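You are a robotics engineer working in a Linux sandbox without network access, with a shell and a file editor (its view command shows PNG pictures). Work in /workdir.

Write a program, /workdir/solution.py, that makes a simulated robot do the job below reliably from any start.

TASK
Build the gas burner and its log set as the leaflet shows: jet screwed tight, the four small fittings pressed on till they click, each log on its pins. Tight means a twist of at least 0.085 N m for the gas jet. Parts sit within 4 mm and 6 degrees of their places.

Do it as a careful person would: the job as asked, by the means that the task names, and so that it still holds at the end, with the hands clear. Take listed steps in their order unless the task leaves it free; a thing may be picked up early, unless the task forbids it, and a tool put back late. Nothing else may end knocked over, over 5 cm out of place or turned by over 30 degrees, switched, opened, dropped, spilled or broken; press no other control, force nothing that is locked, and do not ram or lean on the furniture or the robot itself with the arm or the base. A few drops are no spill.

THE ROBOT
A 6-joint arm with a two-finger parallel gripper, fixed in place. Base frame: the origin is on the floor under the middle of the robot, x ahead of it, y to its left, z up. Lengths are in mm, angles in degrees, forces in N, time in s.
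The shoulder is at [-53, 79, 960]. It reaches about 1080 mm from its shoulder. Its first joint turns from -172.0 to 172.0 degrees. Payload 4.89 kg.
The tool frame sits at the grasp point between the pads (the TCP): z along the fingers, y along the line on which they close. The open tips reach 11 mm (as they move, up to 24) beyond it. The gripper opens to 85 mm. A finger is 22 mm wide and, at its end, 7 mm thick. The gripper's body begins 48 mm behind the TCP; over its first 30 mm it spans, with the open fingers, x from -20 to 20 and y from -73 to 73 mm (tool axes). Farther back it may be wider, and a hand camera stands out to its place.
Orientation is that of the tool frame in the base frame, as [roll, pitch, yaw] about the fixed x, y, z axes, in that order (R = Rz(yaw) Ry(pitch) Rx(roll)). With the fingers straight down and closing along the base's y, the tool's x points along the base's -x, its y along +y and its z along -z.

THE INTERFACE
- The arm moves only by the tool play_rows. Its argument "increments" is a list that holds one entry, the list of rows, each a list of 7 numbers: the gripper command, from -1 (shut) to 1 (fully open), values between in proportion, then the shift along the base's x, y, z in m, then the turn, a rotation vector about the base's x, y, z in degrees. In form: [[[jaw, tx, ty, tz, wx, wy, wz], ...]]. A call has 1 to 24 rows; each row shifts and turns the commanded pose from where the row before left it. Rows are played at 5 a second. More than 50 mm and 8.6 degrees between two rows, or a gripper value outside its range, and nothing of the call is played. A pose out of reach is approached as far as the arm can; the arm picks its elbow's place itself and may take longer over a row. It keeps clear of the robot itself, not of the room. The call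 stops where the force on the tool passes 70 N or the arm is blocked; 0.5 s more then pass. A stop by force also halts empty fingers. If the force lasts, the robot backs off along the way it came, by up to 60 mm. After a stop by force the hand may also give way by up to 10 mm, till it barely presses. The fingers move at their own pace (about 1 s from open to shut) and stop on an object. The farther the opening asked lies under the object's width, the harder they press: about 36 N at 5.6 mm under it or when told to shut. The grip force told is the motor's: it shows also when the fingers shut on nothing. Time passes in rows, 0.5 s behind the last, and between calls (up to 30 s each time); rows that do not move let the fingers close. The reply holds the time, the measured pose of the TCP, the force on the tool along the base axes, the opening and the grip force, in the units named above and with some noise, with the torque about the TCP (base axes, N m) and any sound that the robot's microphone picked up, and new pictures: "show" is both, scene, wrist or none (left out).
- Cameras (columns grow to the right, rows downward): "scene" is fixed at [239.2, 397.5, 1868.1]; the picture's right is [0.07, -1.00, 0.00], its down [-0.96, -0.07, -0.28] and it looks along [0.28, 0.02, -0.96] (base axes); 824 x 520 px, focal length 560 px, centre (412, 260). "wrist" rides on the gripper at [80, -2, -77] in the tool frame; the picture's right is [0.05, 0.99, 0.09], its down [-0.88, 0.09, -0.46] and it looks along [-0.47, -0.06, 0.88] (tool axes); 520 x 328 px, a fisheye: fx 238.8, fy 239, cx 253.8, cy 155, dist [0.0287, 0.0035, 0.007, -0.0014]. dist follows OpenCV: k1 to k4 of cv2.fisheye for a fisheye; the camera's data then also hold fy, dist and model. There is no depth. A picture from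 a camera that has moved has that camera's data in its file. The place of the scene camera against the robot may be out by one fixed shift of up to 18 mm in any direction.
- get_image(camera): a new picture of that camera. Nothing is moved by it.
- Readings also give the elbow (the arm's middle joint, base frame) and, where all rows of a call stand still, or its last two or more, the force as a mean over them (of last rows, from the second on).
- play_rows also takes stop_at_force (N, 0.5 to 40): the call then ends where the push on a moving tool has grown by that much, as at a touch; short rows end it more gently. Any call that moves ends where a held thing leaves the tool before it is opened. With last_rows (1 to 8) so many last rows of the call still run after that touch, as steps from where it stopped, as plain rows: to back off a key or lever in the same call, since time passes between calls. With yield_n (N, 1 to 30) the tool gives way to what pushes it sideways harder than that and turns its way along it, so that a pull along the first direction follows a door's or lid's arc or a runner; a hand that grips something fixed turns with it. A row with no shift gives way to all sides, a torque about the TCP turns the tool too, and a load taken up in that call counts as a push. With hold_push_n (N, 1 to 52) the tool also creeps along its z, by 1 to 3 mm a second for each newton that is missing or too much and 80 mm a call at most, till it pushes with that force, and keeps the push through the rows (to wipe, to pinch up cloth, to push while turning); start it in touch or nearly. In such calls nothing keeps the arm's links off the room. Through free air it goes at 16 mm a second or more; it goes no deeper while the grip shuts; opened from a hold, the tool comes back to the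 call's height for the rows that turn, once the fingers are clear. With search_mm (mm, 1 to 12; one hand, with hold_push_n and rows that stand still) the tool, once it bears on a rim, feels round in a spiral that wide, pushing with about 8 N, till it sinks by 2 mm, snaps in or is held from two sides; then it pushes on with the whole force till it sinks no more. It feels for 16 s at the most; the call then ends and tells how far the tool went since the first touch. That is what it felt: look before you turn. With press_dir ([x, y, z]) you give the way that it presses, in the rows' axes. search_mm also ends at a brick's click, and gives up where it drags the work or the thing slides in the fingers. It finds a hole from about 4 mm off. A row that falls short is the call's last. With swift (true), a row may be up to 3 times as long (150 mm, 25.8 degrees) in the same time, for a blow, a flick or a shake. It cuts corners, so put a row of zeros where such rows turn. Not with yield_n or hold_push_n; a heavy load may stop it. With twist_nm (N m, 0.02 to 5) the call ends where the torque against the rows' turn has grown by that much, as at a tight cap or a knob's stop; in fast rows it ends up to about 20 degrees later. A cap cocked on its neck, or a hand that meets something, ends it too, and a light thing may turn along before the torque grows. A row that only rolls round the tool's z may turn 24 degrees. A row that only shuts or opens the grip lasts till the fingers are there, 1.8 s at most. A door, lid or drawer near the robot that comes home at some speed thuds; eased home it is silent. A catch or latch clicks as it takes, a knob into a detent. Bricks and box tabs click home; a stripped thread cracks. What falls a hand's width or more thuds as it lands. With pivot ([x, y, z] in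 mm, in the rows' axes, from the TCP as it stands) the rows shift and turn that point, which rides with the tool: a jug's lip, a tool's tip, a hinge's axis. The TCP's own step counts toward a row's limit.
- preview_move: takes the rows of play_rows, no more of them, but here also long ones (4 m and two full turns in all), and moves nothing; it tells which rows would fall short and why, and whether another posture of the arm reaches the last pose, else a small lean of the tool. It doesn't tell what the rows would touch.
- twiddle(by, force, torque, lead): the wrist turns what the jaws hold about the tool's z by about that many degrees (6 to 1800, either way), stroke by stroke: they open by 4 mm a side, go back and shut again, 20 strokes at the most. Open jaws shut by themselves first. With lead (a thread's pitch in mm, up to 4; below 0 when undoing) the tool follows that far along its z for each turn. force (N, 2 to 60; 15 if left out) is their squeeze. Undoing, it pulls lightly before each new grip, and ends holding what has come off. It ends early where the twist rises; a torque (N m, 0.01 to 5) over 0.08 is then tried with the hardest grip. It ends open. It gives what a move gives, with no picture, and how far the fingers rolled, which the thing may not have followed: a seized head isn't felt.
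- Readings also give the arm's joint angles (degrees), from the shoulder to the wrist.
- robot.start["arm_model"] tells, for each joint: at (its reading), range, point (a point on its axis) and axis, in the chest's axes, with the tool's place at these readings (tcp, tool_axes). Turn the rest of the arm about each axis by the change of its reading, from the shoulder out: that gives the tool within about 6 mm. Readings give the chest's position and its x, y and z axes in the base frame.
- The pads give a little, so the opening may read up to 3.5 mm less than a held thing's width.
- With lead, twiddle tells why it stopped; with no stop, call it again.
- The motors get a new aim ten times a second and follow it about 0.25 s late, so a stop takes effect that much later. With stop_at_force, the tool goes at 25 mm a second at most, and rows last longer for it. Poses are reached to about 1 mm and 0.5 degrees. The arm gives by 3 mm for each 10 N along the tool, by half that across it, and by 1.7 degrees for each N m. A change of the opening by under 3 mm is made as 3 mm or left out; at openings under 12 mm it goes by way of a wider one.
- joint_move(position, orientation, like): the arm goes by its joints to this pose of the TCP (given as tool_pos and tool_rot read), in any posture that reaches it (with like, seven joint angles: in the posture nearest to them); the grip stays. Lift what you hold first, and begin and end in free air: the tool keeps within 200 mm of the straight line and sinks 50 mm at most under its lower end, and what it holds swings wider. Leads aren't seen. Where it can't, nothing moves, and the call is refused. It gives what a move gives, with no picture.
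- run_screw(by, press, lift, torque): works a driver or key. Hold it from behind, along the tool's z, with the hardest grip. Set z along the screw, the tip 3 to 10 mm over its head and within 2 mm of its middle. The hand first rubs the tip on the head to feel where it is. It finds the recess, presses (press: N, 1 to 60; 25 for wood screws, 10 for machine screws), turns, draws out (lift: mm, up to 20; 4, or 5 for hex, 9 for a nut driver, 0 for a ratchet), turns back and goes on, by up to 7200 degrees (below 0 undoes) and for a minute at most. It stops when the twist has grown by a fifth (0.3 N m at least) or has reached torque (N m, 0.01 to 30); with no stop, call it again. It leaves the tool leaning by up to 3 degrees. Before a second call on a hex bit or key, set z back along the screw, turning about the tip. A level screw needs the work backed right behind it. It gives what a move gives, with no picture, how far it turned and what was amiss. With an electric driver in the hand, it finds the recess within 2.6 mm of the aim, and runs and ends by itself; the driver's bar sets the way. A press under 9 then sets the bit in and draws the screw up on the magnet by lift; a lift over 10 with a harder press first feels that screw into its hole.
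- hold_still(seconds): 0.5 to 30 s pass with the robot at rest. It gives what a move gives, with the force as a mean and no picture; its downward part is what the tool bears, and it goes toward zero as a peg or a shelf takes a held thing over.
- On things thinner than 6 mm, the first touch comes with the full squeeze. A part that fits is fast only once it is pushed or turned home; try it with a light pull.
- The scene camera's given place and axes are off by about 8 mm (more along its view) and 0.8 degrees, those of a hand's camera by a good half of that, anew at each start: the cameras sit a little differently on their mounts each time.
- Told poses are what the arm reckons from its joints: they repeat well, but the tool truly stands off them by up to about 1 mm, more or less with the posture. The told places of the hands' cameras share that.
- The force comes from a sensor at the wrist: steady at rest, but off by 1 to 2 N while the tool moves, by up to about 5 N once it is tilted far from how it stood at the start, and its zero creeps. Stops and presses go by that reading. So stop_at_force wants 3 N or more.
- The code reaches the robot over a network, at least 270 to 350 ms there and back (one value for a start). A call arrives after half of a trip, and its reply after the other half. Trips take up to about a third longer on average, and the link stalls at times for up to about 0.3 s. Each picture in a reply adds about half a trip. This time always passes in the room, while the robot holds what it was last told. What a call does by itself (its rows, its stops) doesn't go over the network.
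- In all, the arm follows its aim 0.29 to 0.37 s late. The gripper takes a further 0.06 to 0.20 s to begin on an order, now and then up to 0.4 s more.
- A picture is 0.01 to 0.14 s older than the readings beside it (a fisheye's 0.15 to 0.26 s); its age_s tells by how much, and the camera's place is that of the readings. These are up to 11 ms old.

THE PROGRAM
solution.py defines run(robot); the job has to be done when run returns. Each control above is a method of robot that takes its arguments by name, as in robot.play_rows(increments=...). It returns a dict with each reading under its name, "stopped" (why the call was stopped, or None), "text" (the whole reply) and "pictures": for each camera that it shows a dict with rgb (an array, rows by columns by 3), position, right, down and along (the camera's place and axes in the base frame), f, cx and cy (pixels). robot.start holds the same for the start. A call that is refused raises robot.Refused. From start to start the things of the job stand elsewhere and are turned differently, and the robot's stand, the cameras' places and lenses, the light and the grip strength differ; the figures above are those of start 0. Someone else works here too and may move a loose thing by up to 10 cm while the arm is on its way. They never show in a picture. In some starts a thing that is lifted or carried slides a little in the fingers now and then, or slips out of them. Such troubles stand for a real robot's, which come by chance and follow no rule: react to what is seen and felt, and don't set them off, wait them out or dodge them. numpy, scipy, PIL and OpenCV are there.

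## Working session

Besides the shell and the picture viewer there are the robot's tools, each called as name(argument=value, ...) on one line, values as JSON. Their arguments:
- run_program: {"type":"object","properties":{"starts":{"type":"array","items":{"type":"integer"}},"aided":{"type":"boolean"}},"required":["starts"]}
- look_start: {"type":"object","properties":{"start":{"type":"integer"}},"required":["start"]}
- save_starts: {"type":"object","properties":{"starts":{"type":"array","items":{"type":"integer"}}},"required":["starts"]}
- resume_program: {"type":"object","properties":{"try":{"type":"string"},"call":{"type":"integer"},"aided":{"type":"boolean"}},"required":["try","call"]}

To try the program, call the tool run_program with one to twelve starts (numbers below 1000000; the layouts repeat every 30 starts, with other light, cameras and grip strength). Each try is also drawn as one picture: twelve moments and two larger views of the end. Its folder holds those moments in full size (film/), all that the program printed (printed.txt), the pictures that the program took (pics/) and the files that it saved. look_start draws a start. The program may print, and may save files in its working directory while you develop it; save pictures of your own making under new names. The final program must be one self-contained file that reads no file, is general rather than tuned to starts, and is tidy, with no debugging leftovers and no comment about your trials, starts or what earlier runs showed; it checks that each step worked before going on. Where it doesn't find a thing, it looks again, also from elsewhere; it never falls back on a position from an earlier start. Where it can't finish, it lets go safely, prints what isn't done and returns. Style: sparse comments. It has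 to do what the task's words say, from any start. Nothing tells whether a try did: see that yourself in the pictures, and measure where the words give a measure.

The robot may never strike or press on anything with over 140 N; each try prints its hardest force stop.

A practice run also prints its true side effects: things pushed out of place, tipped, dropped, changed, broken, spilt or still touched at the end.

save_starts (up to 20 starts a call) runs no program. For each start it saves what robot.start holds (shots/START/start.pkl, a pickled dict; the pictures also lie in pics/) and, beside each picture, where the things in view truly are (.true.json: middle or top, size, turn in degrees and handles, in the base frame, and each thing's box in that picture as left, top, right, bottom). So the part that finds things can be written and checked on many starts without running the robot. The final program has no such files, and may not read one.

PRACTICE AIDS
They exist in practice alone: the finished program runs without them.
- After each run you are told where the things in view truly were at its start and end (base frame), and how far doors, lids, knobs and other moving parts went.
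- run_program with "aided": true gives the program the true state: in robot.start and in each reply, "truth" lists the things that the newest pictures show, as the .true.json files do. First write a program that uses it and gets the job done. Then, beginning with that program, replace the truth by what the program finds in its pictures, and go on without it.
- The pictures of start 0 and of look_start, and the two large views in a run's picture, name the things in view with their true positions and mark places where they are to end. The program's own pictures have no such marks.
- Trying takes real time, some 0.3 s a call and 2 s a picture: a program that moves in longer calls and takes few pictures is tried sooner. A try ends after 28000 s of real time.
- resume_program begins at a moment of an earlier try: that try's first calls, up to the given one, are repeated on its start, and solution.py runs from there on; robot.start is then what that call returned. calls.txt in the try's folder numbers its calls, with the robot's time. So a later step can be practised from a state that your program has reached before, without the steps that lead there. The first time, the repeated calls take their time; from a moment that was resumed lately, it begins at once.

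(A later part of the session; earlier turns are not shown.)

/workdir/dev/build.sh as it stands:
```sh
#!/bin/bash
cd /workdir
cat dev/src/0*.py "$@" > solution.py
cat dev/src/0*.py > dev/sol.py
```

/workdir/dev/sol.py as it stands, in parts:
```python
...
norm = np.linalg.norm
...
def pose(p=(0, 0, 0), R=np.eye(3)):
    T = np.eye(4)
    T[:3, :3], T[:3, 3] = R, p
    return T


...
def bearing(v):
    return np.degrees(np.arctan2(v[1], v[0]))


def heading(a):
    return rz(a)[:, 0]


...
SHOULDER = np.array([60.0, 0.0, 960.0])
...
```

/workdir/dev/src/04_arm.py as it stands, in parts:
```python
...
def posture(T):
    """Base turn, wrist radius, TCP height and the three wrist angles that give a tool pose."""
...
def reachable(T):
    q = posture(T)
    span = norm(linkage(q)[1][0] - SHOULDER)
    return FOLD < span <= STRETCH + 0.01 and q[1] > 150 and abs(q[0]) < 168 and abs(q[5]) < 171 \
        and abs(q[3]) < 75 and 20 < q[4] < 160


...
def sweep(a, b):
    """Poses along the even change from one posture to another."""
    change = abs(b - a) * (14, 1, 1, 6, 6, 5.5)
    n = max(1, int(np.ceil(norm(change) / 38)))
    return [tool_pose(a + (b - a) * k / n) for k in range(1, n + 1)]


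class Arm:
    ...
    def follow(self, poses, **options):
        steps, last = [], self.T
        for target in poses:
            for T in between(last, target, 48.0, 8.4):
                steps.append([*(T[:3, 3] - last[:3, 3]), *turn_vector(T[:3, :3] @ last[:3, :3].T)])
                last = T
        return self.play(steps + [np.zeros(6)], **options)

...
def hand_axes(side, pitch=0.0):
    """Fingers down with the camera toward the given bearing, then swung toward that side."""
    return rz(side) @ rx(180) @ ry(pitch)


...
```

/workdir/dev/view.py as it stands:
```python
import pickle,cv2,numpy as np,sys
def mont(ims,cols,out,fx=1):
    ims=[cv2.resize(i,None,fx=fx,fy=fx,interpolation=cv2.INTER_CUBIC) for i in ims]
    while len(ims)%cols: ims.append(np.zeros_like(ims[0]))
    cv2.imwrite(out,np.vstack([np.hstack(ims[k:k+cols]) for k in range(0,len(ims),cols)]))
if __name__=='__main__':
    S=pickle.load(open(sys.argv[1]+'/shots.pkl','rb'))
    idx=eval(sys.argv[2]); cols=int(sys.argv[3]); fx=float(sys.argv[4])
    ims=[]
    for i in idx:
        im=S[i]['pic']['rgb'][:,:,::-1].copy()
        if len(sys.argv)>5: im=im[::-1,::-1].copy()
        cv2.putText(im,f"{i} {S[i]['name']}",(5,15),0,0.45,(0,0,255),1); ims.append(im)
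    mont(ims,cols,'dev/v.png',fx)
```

View /workdir/dev/v.png

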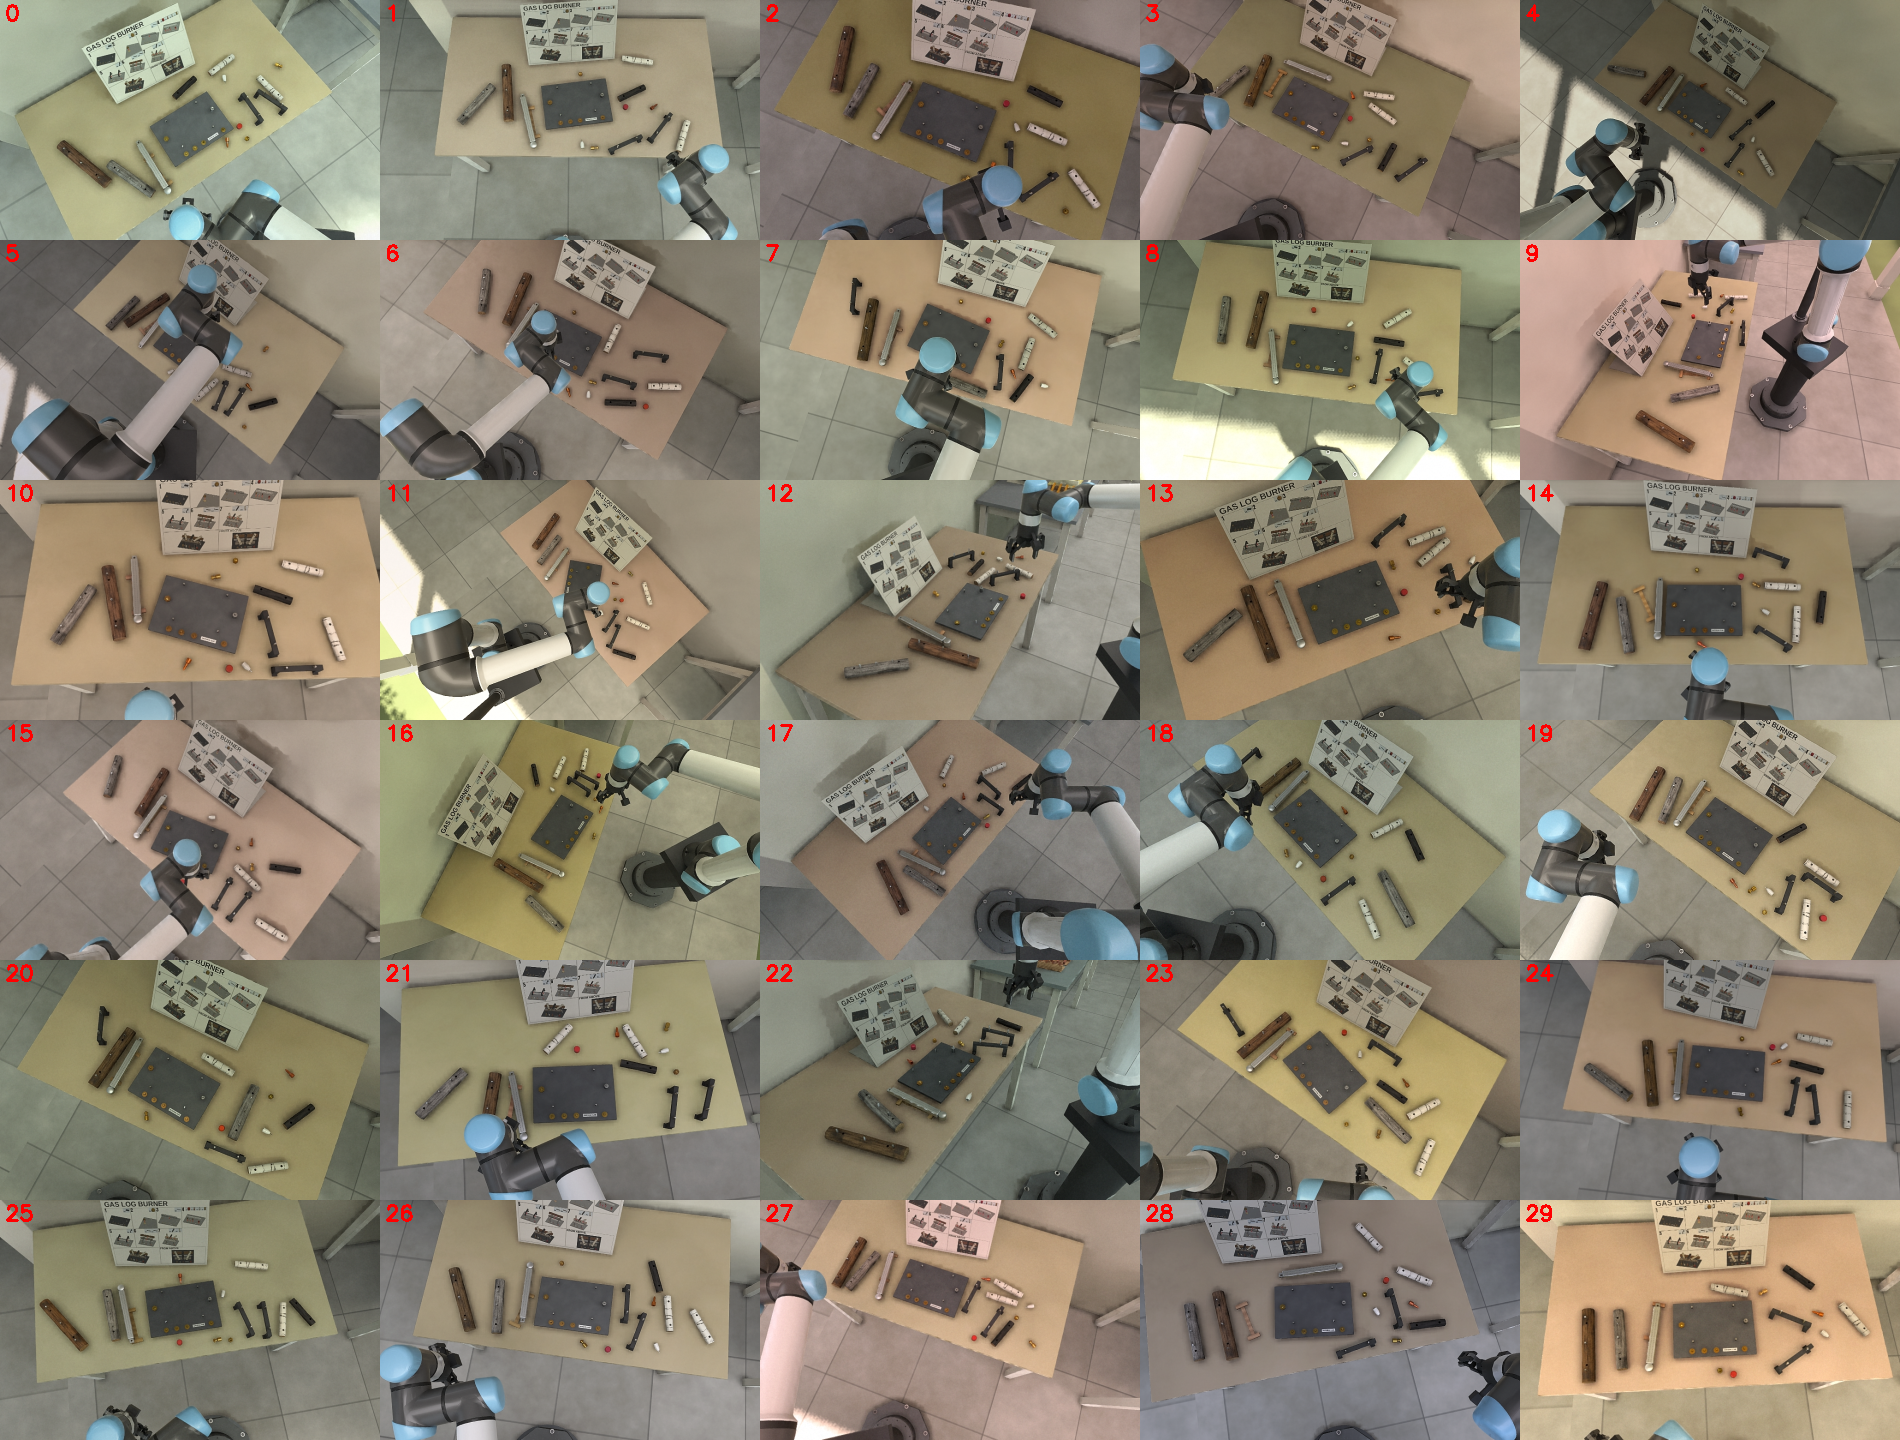

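```bash
cd /workdir && cat > dev/t.py <<'EOF'
import sys; sys.path.insert(0,'dev')
from sol import *
import pickle,json,os
for i in range(30):
    s=pickle.load(open(f'shots/{i}/start.pkl','rb'))
    p=s['pictures']['scene']; o=np.array(p['position']); a=np.array(p['along'])
    h=o+a*(740-o[2])/a[2]-SHOULDER
    th=[]
    for c in('scene','wrist'):
        f=f'shots/{i}/pics/000_{c}.true.json'
        if os.path.exists(f): th+=json.load(open(f))['things']
    L=np.array([t['centre'] for t in th if t['name'] not in('leaflet',) and 'centre' in t]).reshape(-1,3)-SHOULDER
    if len(L):
        b=np.degrees(np.arctan2(L[:,1],L[:,0]))-bearing(h); r=norm(L[:,:2],axis=1)
        print(i,f"hit r {norm(h[:2]):.0f} b {bearing(h):.0f} parts b {b.min():.0f} {b.max():.0f} r {r.min():.0f} {r.max():.0f}", s['arm_model']['joints'][0]['point'] if 'joints' in s['arm_model'] else '', s['chest position'])
print(s.keys()); print(s['arm_model'])
EOF
python3 dev/t.py
```

```text
0 hit r 657 b 40 parts b -37 32 r 486 926  [0.1, 0.1, 959.9]
1 hit r 718 b 51 parts b -38 29 r 587 1061  [-0.1, 0.0, 960.0]
2 hit r 612 b -42 parts b -49 36 r 439 883  [0.1, 0.1, 959.9]
4 hit r 698 b 51 parts b -27 45 r 562 994  [0.1, 0.0, 960.0]
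5 hit r 505 b -21 parts b -53 37 r 395 767  [-0.1, 0.1, 960.0]
6 hit r 650 b 44 parts b -32 38 r 519 918  [0.1, -0.0, 960.1]
7 hit r 597 b 62 parts b -40 28 r 504 926  [0.0, 0.1, 960.0]
8 hit r 610 b 61 parts b -44 31 r 490 948  [0.3, 0.1, 959.9]
9 hit r 504 b -33 parts b -57 29 r 344 862  [-0.1, 0.1, 960.1]
10 hit r 820 b 56 parts b -37 28 r 565 993  [0.1, 0.1, 960.0]
11 hit r 502 b 15 parts b -42 34 r 618 939  [0.1, 0.0, 959.9]
12 hit r 793 b 48 parts b -37 29 r 558 978  [0.1, 0.2, 960.2]
13 hit r 695 b 50 parts b -46 27 r 473 899  [-0.1, 0.0, 960.0]
14 hit r 730 b 51 parts b -37 32 r 541 925  [0.1, 0.0, 960.0]
15 hit r 665 b -14 parts b -47 32 r 472 990  [0.2, -0.0, 960.0]
16 hit r 661 b 53 parts b -37 30 r 531 986  [-0.1, 0.1, 960.0]
17 hit r 610 b 52 parts b -45 29 r 539 952  [-0.1, 0.2, 960.0]
18 hit r 714 b 55 parts b -32 38 r 522 984  [-0.0, 0.1, 960.1]
19 hit r 694 b 59 parts b -42 25 r 575 904  [0.0, -0.0, 959.9]
20 hit r 761 b 45 parts b -33 30 r 564 1050  [0.0, 0.1, 960.1]
21 hit r 723 b 44 parts b -43 30 r 634 956  [0.1, -0.1, 959.9]
22 hit r 596 b 44 parts b -44 29 r 513 916  [0.0, -0.0, 960.0]
23 hit r 633 b 49 parts b -40 40 r 562 886  [-0.0, 0.2, 960.1]
24 hit r 739 b 60 parts b -42 30 r 606 990  [-0.1, -0.1, 960.1]
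25 hit r 676 b 50 parts b -43 31 r 559 967  [-0.1, -0.2, 960.2]
26 hit r 760 b 58 parts b -34 32 r 647 1026  [0.1, 0.0, 960.0]
27 hit r 691 b 51 parts b -29 38 r 664 961  [0.0, -0.1, 960.0]
28 hit r 716 b 51 parts b -31 35 r 582 1055  [-0.0, -0.3, 960.1]
29 hit r 691 b 60 parts b -44 32 r 481 884  [0.1, -0.0, 960.1]
dict_keys(['stopped', 'text', 'time_s', 'tool_pos', 'tool_rot', 'ft_force', 'ft_torque', 'width', 'gripper_force', 'joint angles', 'elbow', 'chest position', 'chest axes', 'pictures', 'arm_model'])
{'at': [91.44, 0.43, 0.0, 112.22, 112.62, 90.51, 91.28], 'range': [[-170.0, 170.0], [-95.0, 112.0], [0.0, 0.0], [2.0, 164.0], [-66.0, 273.0], [-170.0, 170.0], [-175.0, 175.0]], 'point': [[60.0, 0.0, 0.0], [-78.0, -3.5, 0.0], [-78.0, -3.5, 0.0], [52.9, 3.0, 425.0], [43.8, 364.7, 274.0], [-83.1, 361.5, 274.0], [-84.8, 461.4, 174.0]], 'axis': [[0.0, 0.0, 1.0], [-0.9997, -0.0251, 0.0], [0.0, 0.0, 0.0], [-0.9997, -0.0251, 0.0], [0.9997, 0.0251, 0.0], [0.0251, -0.9997, 0.0006], [0.0089, -0.0003, -1.0]], 'slides': [False, False, False, False, False, False, False], 'tcp': [-83.5, 461.4, 32.0], 'tool_axes': [[-1.0, -0.0028, -0.0089], [-0.0028, 1.0, -0.0004], [0.0089, -0.0003, -1.0]]}
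```

```bash
cd /workdir && cat > dev/ex4.py <<'EOF'


def run(robot):
    import pickle
    arm = Arm(robot)
    scene = robot.start['pictures']['scene']
    o, a = np.array(scene['position']), np.array(scene['along'])
    middle = bearing(o + a * (740 - o[2]) / a[2] - SHOULDER)
    q = posture(arm.T)
    offs = [-58, -38, -18, 2, 22, 42]
    if q[0] + 15 > middle:
        offs = offs[::-1]
    out = dict(scene=[scene], wrist=[], truth=list(robot.start.get('truth', [])))
    for k, off in enumerate(offs):
        b = middle + off
        T = pose([*(SHOULDER + 620 * heading(b))[:2], 1040], hand_axes(b - 90))
        print(posture(T).round(0), reachable(T))
        stop = arm.follow(sweep(posture(arm.T), posture(T)))
        r = robot.get_image(camera='wrist')
        out['wrist'].append((r['pictures']['wrist'], arm.T, arm.width))
        out['truth'] += r.get('truth', [])
        print(stop, abs(arm.T - T).max())
    r = robot.get_image(camera='scene')
    out['scene'].append(r['pictures']['scene'])
    out['truth'] += r.get('truth', [])
    pickle.dump(out, open('survey.pkl', 'wb'))
EOF
dev/build.sh dev/ex4.py
```

```text
(no output)
```

run_program(starts=[0,9,11], aided=true)

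```text
start 0: the program ran to its end; ended at 25 s after 14 calls; force stops 0; side effects: none; picture: runs/009_start0/film.png
truly, at the start (base frame, mm): burner bar middle [358.0, 583.0, 753.0], turned 38.0 degrees; grate bar middle [644.0, 172.0, 777.0], turned -55.0 degrees; grate bar middle [684.0, 84.0, 777.0], turned 147.0 degrees; oak log middle [347.0, 880.0, 763.0], turned 57.0 degrees; ash log middle [300.0, 670.0, 763.0], turned -119.0 degrees; birch log middle [758.0, 82.0, 750.0], turned -135.0 degrees; charred log middle [733.0, 479.0, 750.0], turned 140.0 degrees; birch log middle [863.0, 312.0, 750.0], turned -46.0 degrees; gas jet middle [510.0, 183.0, 748.0], turned 144.0 degrees; pilot hood middle [882.0, 36.0, 747.0], turned 69.0 degrees; spark electrode middle [790.0, 294.0, 747.0], turned -168.0 degrees; flame sensor middle [486.0, 270.0, 745.0], turned -173.0 degrees; igniter button middle [564.0, 219.0, 749.0], turned -146.0 degrees; wooden rest middle [341.0, 561.0, 742.0], turned -49.0 degrees; burner pan middle [541.0, 431.0, 763.0], turned -52.0 degrees
truly, at the end (base frame, mm): burner bar middle [358.0, 583.0, 753.0], turned 38.0 degrees; grate bar middle [644.0, 172.0, 777.0], turned -55.0 degrees; grate bar middle [684.0, 84.0, 777.0], turned 147.0 degrees; oak log middle [347.0, 880.0, 763.0], turned 57.0 degrees; ash log middle [300.0, 670.0, 763.0], turned -119.0 degrees; birch log middle [758.0, 82.0, 750.0], turned -135.0 degrees; charred log middle [733.0, 479.0, 750.0], turned 140.0 degrees; birch log middle [863.0, 312.0, 750.0], turned -46.0 degrees; gas jet middle [510.0, 183.0, 748.0], turned 144.0 degrees; pilot hood middle [882.0, 36.0, 747.0], turned 69.0 degrees; spark electrode middle [790.0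, 294.0, 747.0], turned -168.0 degrees; flame sensor middle [486.0, 270.0, 745.0], turned -173.0 degrees; igniter button middle [564.0, 219.0, 749.0], turned -146.0 degrees
[  69.  505. 1040.   -0.   90. -102.] True
None 0.3411597711489094
[  49.  505. 1040.   -0.   90. -102.] True
None 0.2055875841445527
[  29.  505. 1040.   -0.   90. -102.] True
None 0.2548703790180866
[   9.  505. 1040.   -0.   90. -102.] True
None 0.4864995213150678
[ -11.  505. 1040.   -0.   90. -102.] True
None 0.5
[ -31.  505. 1040.   -0.   90. -102.] True
None 0.5

start 9: the program ran to its end; ended at 22 s after 13 calls; force stops 0; side effects: none; picture: runs/009_start9/film.png
truly, at the start (base frame, mm): burner bar middle [634.0, -267.0, 763.0], turned 128.0 degrees; grate bar middle [250.0, -287.0, 787.0], turned 138.0 degrees; grate bar middle [192.0, -524.0, 787.0], turned -76.0 degrees; oak log middle [879.0, -64.0, 773.0], turned -66.0 degrees; ash log middle [676.0, -134.0, 773.0], turned -22.0 degrees; birch log middle [63.0, -568.0, 760.0], turned -35.0 degrees; charred log middle [444.0, -772.0, 760.0], turned 126.0 degrees; birch log middle [244.0, -737.0, 760.0], turned -30.0 degrees; gas jet middle [232.0, -406.0, 758.0], turned -159.0 degrees; pilot hood middle [168.0, -481.0, 757.0], turned -151.0 degrees; spark electrode middle [290.0, -619.0, 757.0], turned -32.0 degrees; flame sensor middle [119.0, -647.0, 755.0], turned 147.0 degrees; igniter button middle [396.0, -584.0, 759.0], turned -145.0 degrees; burner pan middle [445.0, -361.0, 773.0], turned -139.0 degrees; wooden rest middle [617.0, -228.0, 752.0], turned -132.0 degrees; leaflet middle [735.0, -578.0, 881.0], turned -142.0 degrees
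truly, at the end (base frame, mm): burner bar middle [634.0, -267.0, 763.0], turned 128.0 degrees; grate bar middle [250.0, -287.0, 787.0], turned 138.0 degrees; grate bar middle [192.0, -524.0, 787.0], turned -76.0 degrees; oak log middle [879.0, -64.0, 773.0], turned -66.0 degrees; ash log middle [676.0, -134.0, 773.0], turned -22.0 degrees; charred log middle [444.0, -772.0, 760.0], turned 126.0 degrees; birch log middle [244.0, -737.0, 760.0], turned -30.0 degrees; gas jet middle [232.0, -406.0, 758.0], turned -159.0 degrees; spark electrode middle [290.0, -619.0, 757.0], turned -32.0 degrees; flame sensor middle [119.0, -647.0, 755.0], turned 147.0 degrees; igniter button middle [396.0, -584.0, 759.0], turned -145.0 degrees; wooden rest middle [617.0, -228.0, 752.0], turned -132.0 degrees
[-104.  505. 1040.   -0.   90. -102.] True
None 0.21265065367322222
[ -84.  505. 1040.   -0.   90. -102.] True
None 0.5456921314470264
[ -64.  505. 1040.   -0.   90. -102.] True
None 0.5420320469586954
[ -44.  505. 1040.   -0.   90. -102.] True
None 0.7999999999999545
[ -24.  505. 1040.   -0.   90. -102.] True
None 0.1823726264957486
[  -4.  505. 1040.   -0.   90. -102.] True
None 0.5778921126048999

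start 11: the program ran to its end; ended at 22 s after 13 calls; force stops 0; side effects: none; picture: runs/009_start11/film.png
truly, at the start (base frame, mm): burner bar middle [565.0, 397.0, 746.0], turned 29.0 degrees; grate bar middle [700.0, -92.0, 770.0], turned -60.0 degrees; grate bar middle [672.0, -183.0, 770.0], turned -53.0 degrees; oak log middle [598.0, 635.0, 756.0], turned -149.0 degrees; ash log middle [562.0, 505.0, 756.0], turned 28.0 degrees; birch log middle [998.0, -44.0, 743.0], turned -104.0 degrees; charred log middle [679.0, -309.0, 743.0], turned -44.0 degrees; birch log middle [849.0, -181.0, 743.0], turned -50.0 degrees; gas jet middle [795.0, 16.0, 741.0], turned 29.0 degrees; pilot hood middle [968.0, 118.0, 740.0], turned 106.0 degrees; spark electrode middle [678.0, -14.0, 740.0], turned 82.0 degrees; flame sensor middle [848.0, 106.0, 738.0], turned -37.0 degrees; igniter button middle [829.0, -8.0, 742.0], turned 117.0 degrees; burner pan middle [648.0, 193.0, 756.0], turned -127.0 degrees
truly, at the end (base frame, mm): burner bar middle [565.0, 397.0, 746.0], turned 29.0 degrees; grate bar middle [700.0, -92.0, 770.0], turned -60.0 degrees; grate bar middle [672.0, -183.0, 770.0], turned -53.0 degrees; oak log middle [598.0, 635.0, 756.0], turned -149.0 degrees; ash log middle [562.0, 505.0, 756.0], turned 28.0 degrees; birch log middle [998.0, -44.0, 743.0], turned -104.0 degrees; charred log middle [679.0, -309.0, 743.0], turned -44.0 degrees; birch log middle [849.0, -181.0, 743.0], turned -50.0 degrees; gas jet middle [795.0, 16.0, 741.0], turned 29.0 degrees; pilot hood middle [968.0, 118.0, 740.0], turned 106.0 degrees; spark electrode middle [678.0, -14.0, 740.0], turned 82.0 degrees; flame sensor middle [848.0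, 106.0, 738.0], turned -37.0 degrees; igniter button middle [829.0, -8.0, 742.0], turned 117.0 degrees; wooden rest middle [597.0, 413.0, 735.0], turned -60.0 degrees
[ -55.  505. 1040.   -0.   90. -102.] True
None 0.7000000000000455
[ -35.  505. 1040.   -0.   90. -102.] True
None 0.2955577662057749
[ -15.  505. 1040.   -0.   90. -102.] True
None 0.5515785389374059
[   5.  505. 1040.   -0.   90. -102.] True
None 0.2999999999999545
[  25.  505. 1040.   -0.   90. -102.] True
None 0.5044835714388682
[  45.  505. 1040.   -0.   90. -102.] True
None 0.7000857370840095
```

```bash
cd /workdir && cat > dev/t.py <<'EOF'
import sys; sys.path.insert(0,'dev')
import pickle
from view import mont
ims=[]
for i in (9,11):
    d=pickle.load(open(f'runs/009_start{i}/survey.pkl','rb'))
    ims+=[w[0]['rgb'][:,:,::-1] for w in d['wrist']]
    print(sorted(set(t['name'] for t in d['truth'])))
mont(ims,3,'dev/v.png')
EOF
python3 dev/t.py
```

```text
['ash log', 'birch log', 'burner bar', 'burner pan', 'charred log', 'flame sensor', 'gas jet', 'grate bar', 'igniter button', 'leaflet', 'oak log', 'pilot hood', 'spark electrode', 'wooden rest']
['ash log', 'birch log', 'burner bar', 'burner pan', 'charred log', 'flame sensor', 'gas jet', 'grate bar', 'igniter button', 'leaflet', 'oak log', 'pilot hood', 'spark electrode', 'wooden rest']
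```

View /workdir/dev/v.png

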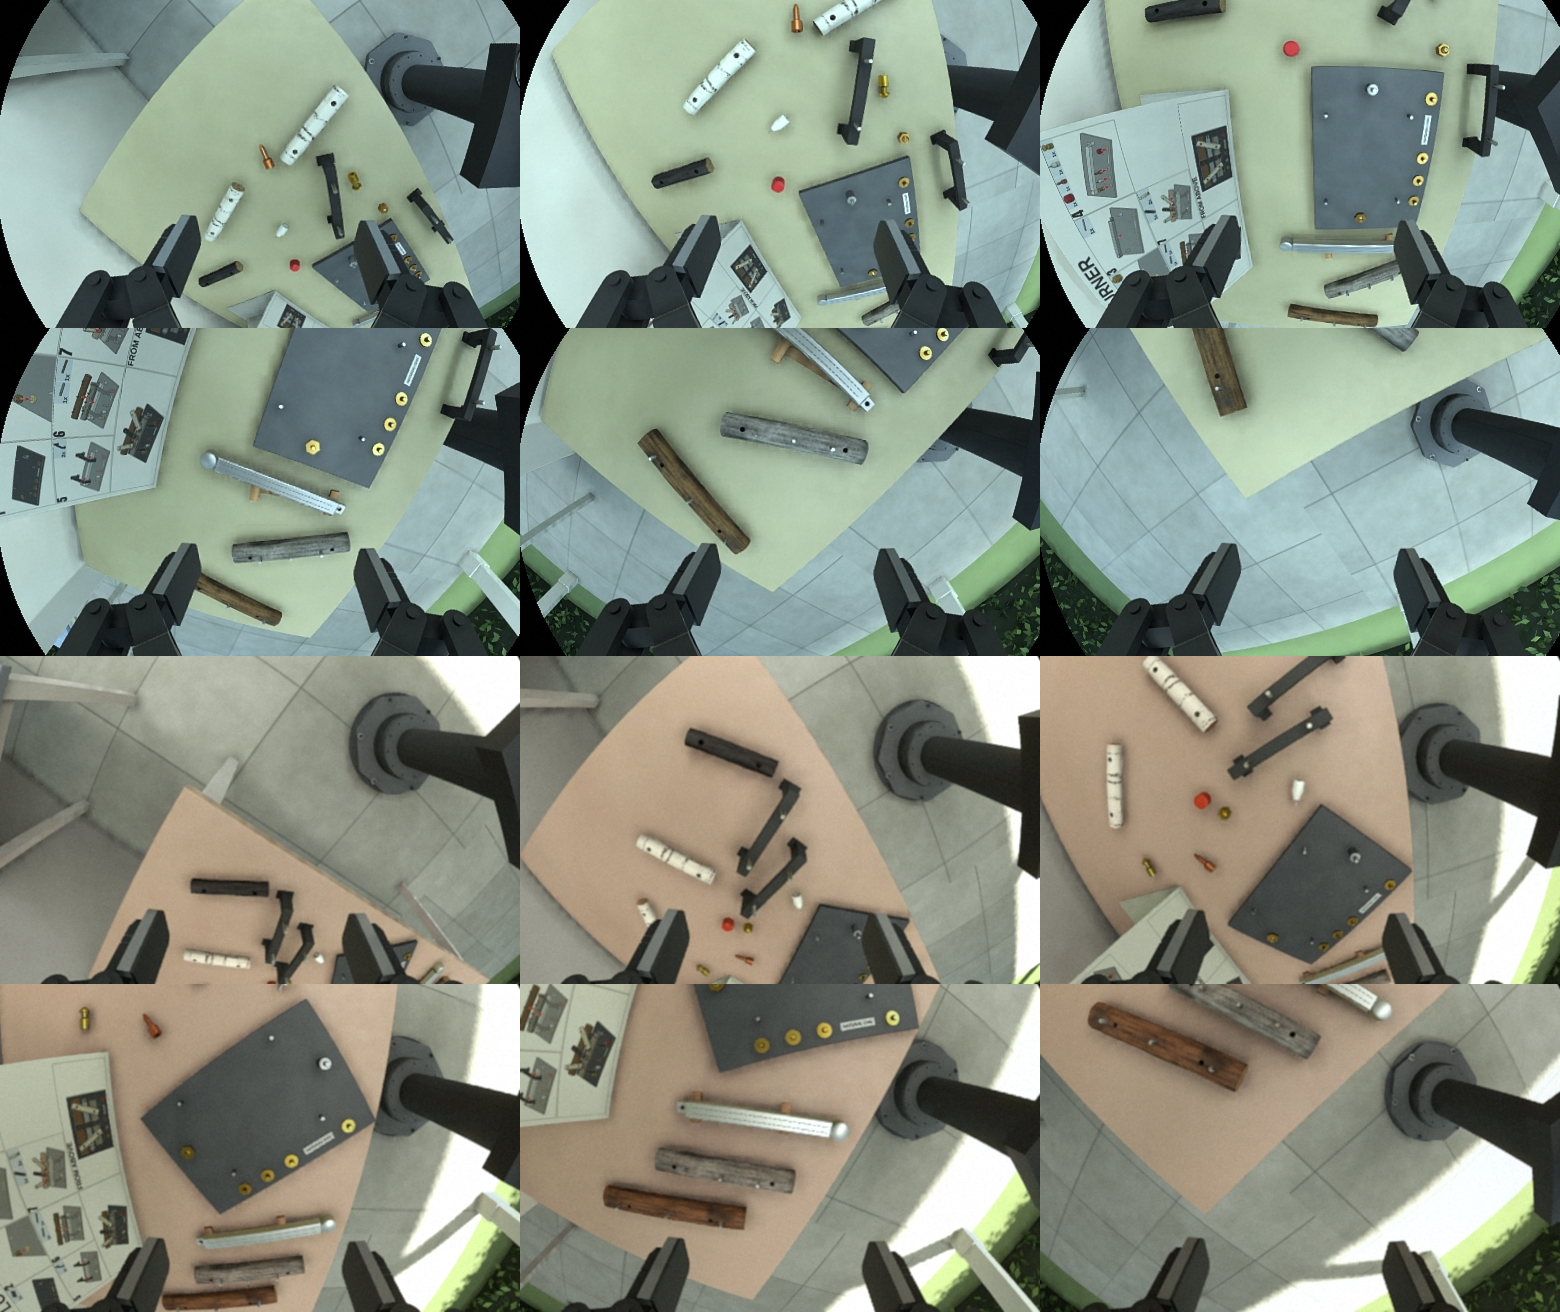

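```bash
cd /workdir && sed -i 's/offs = \[-58, -38, -18, 2, 22, 42\]/offs = [-60, -42, -24, -6, 12, 30]/; /print(/d' dev/ex4.py && dev/build.sh dev/ex4.py
```

```text
(no output)
```

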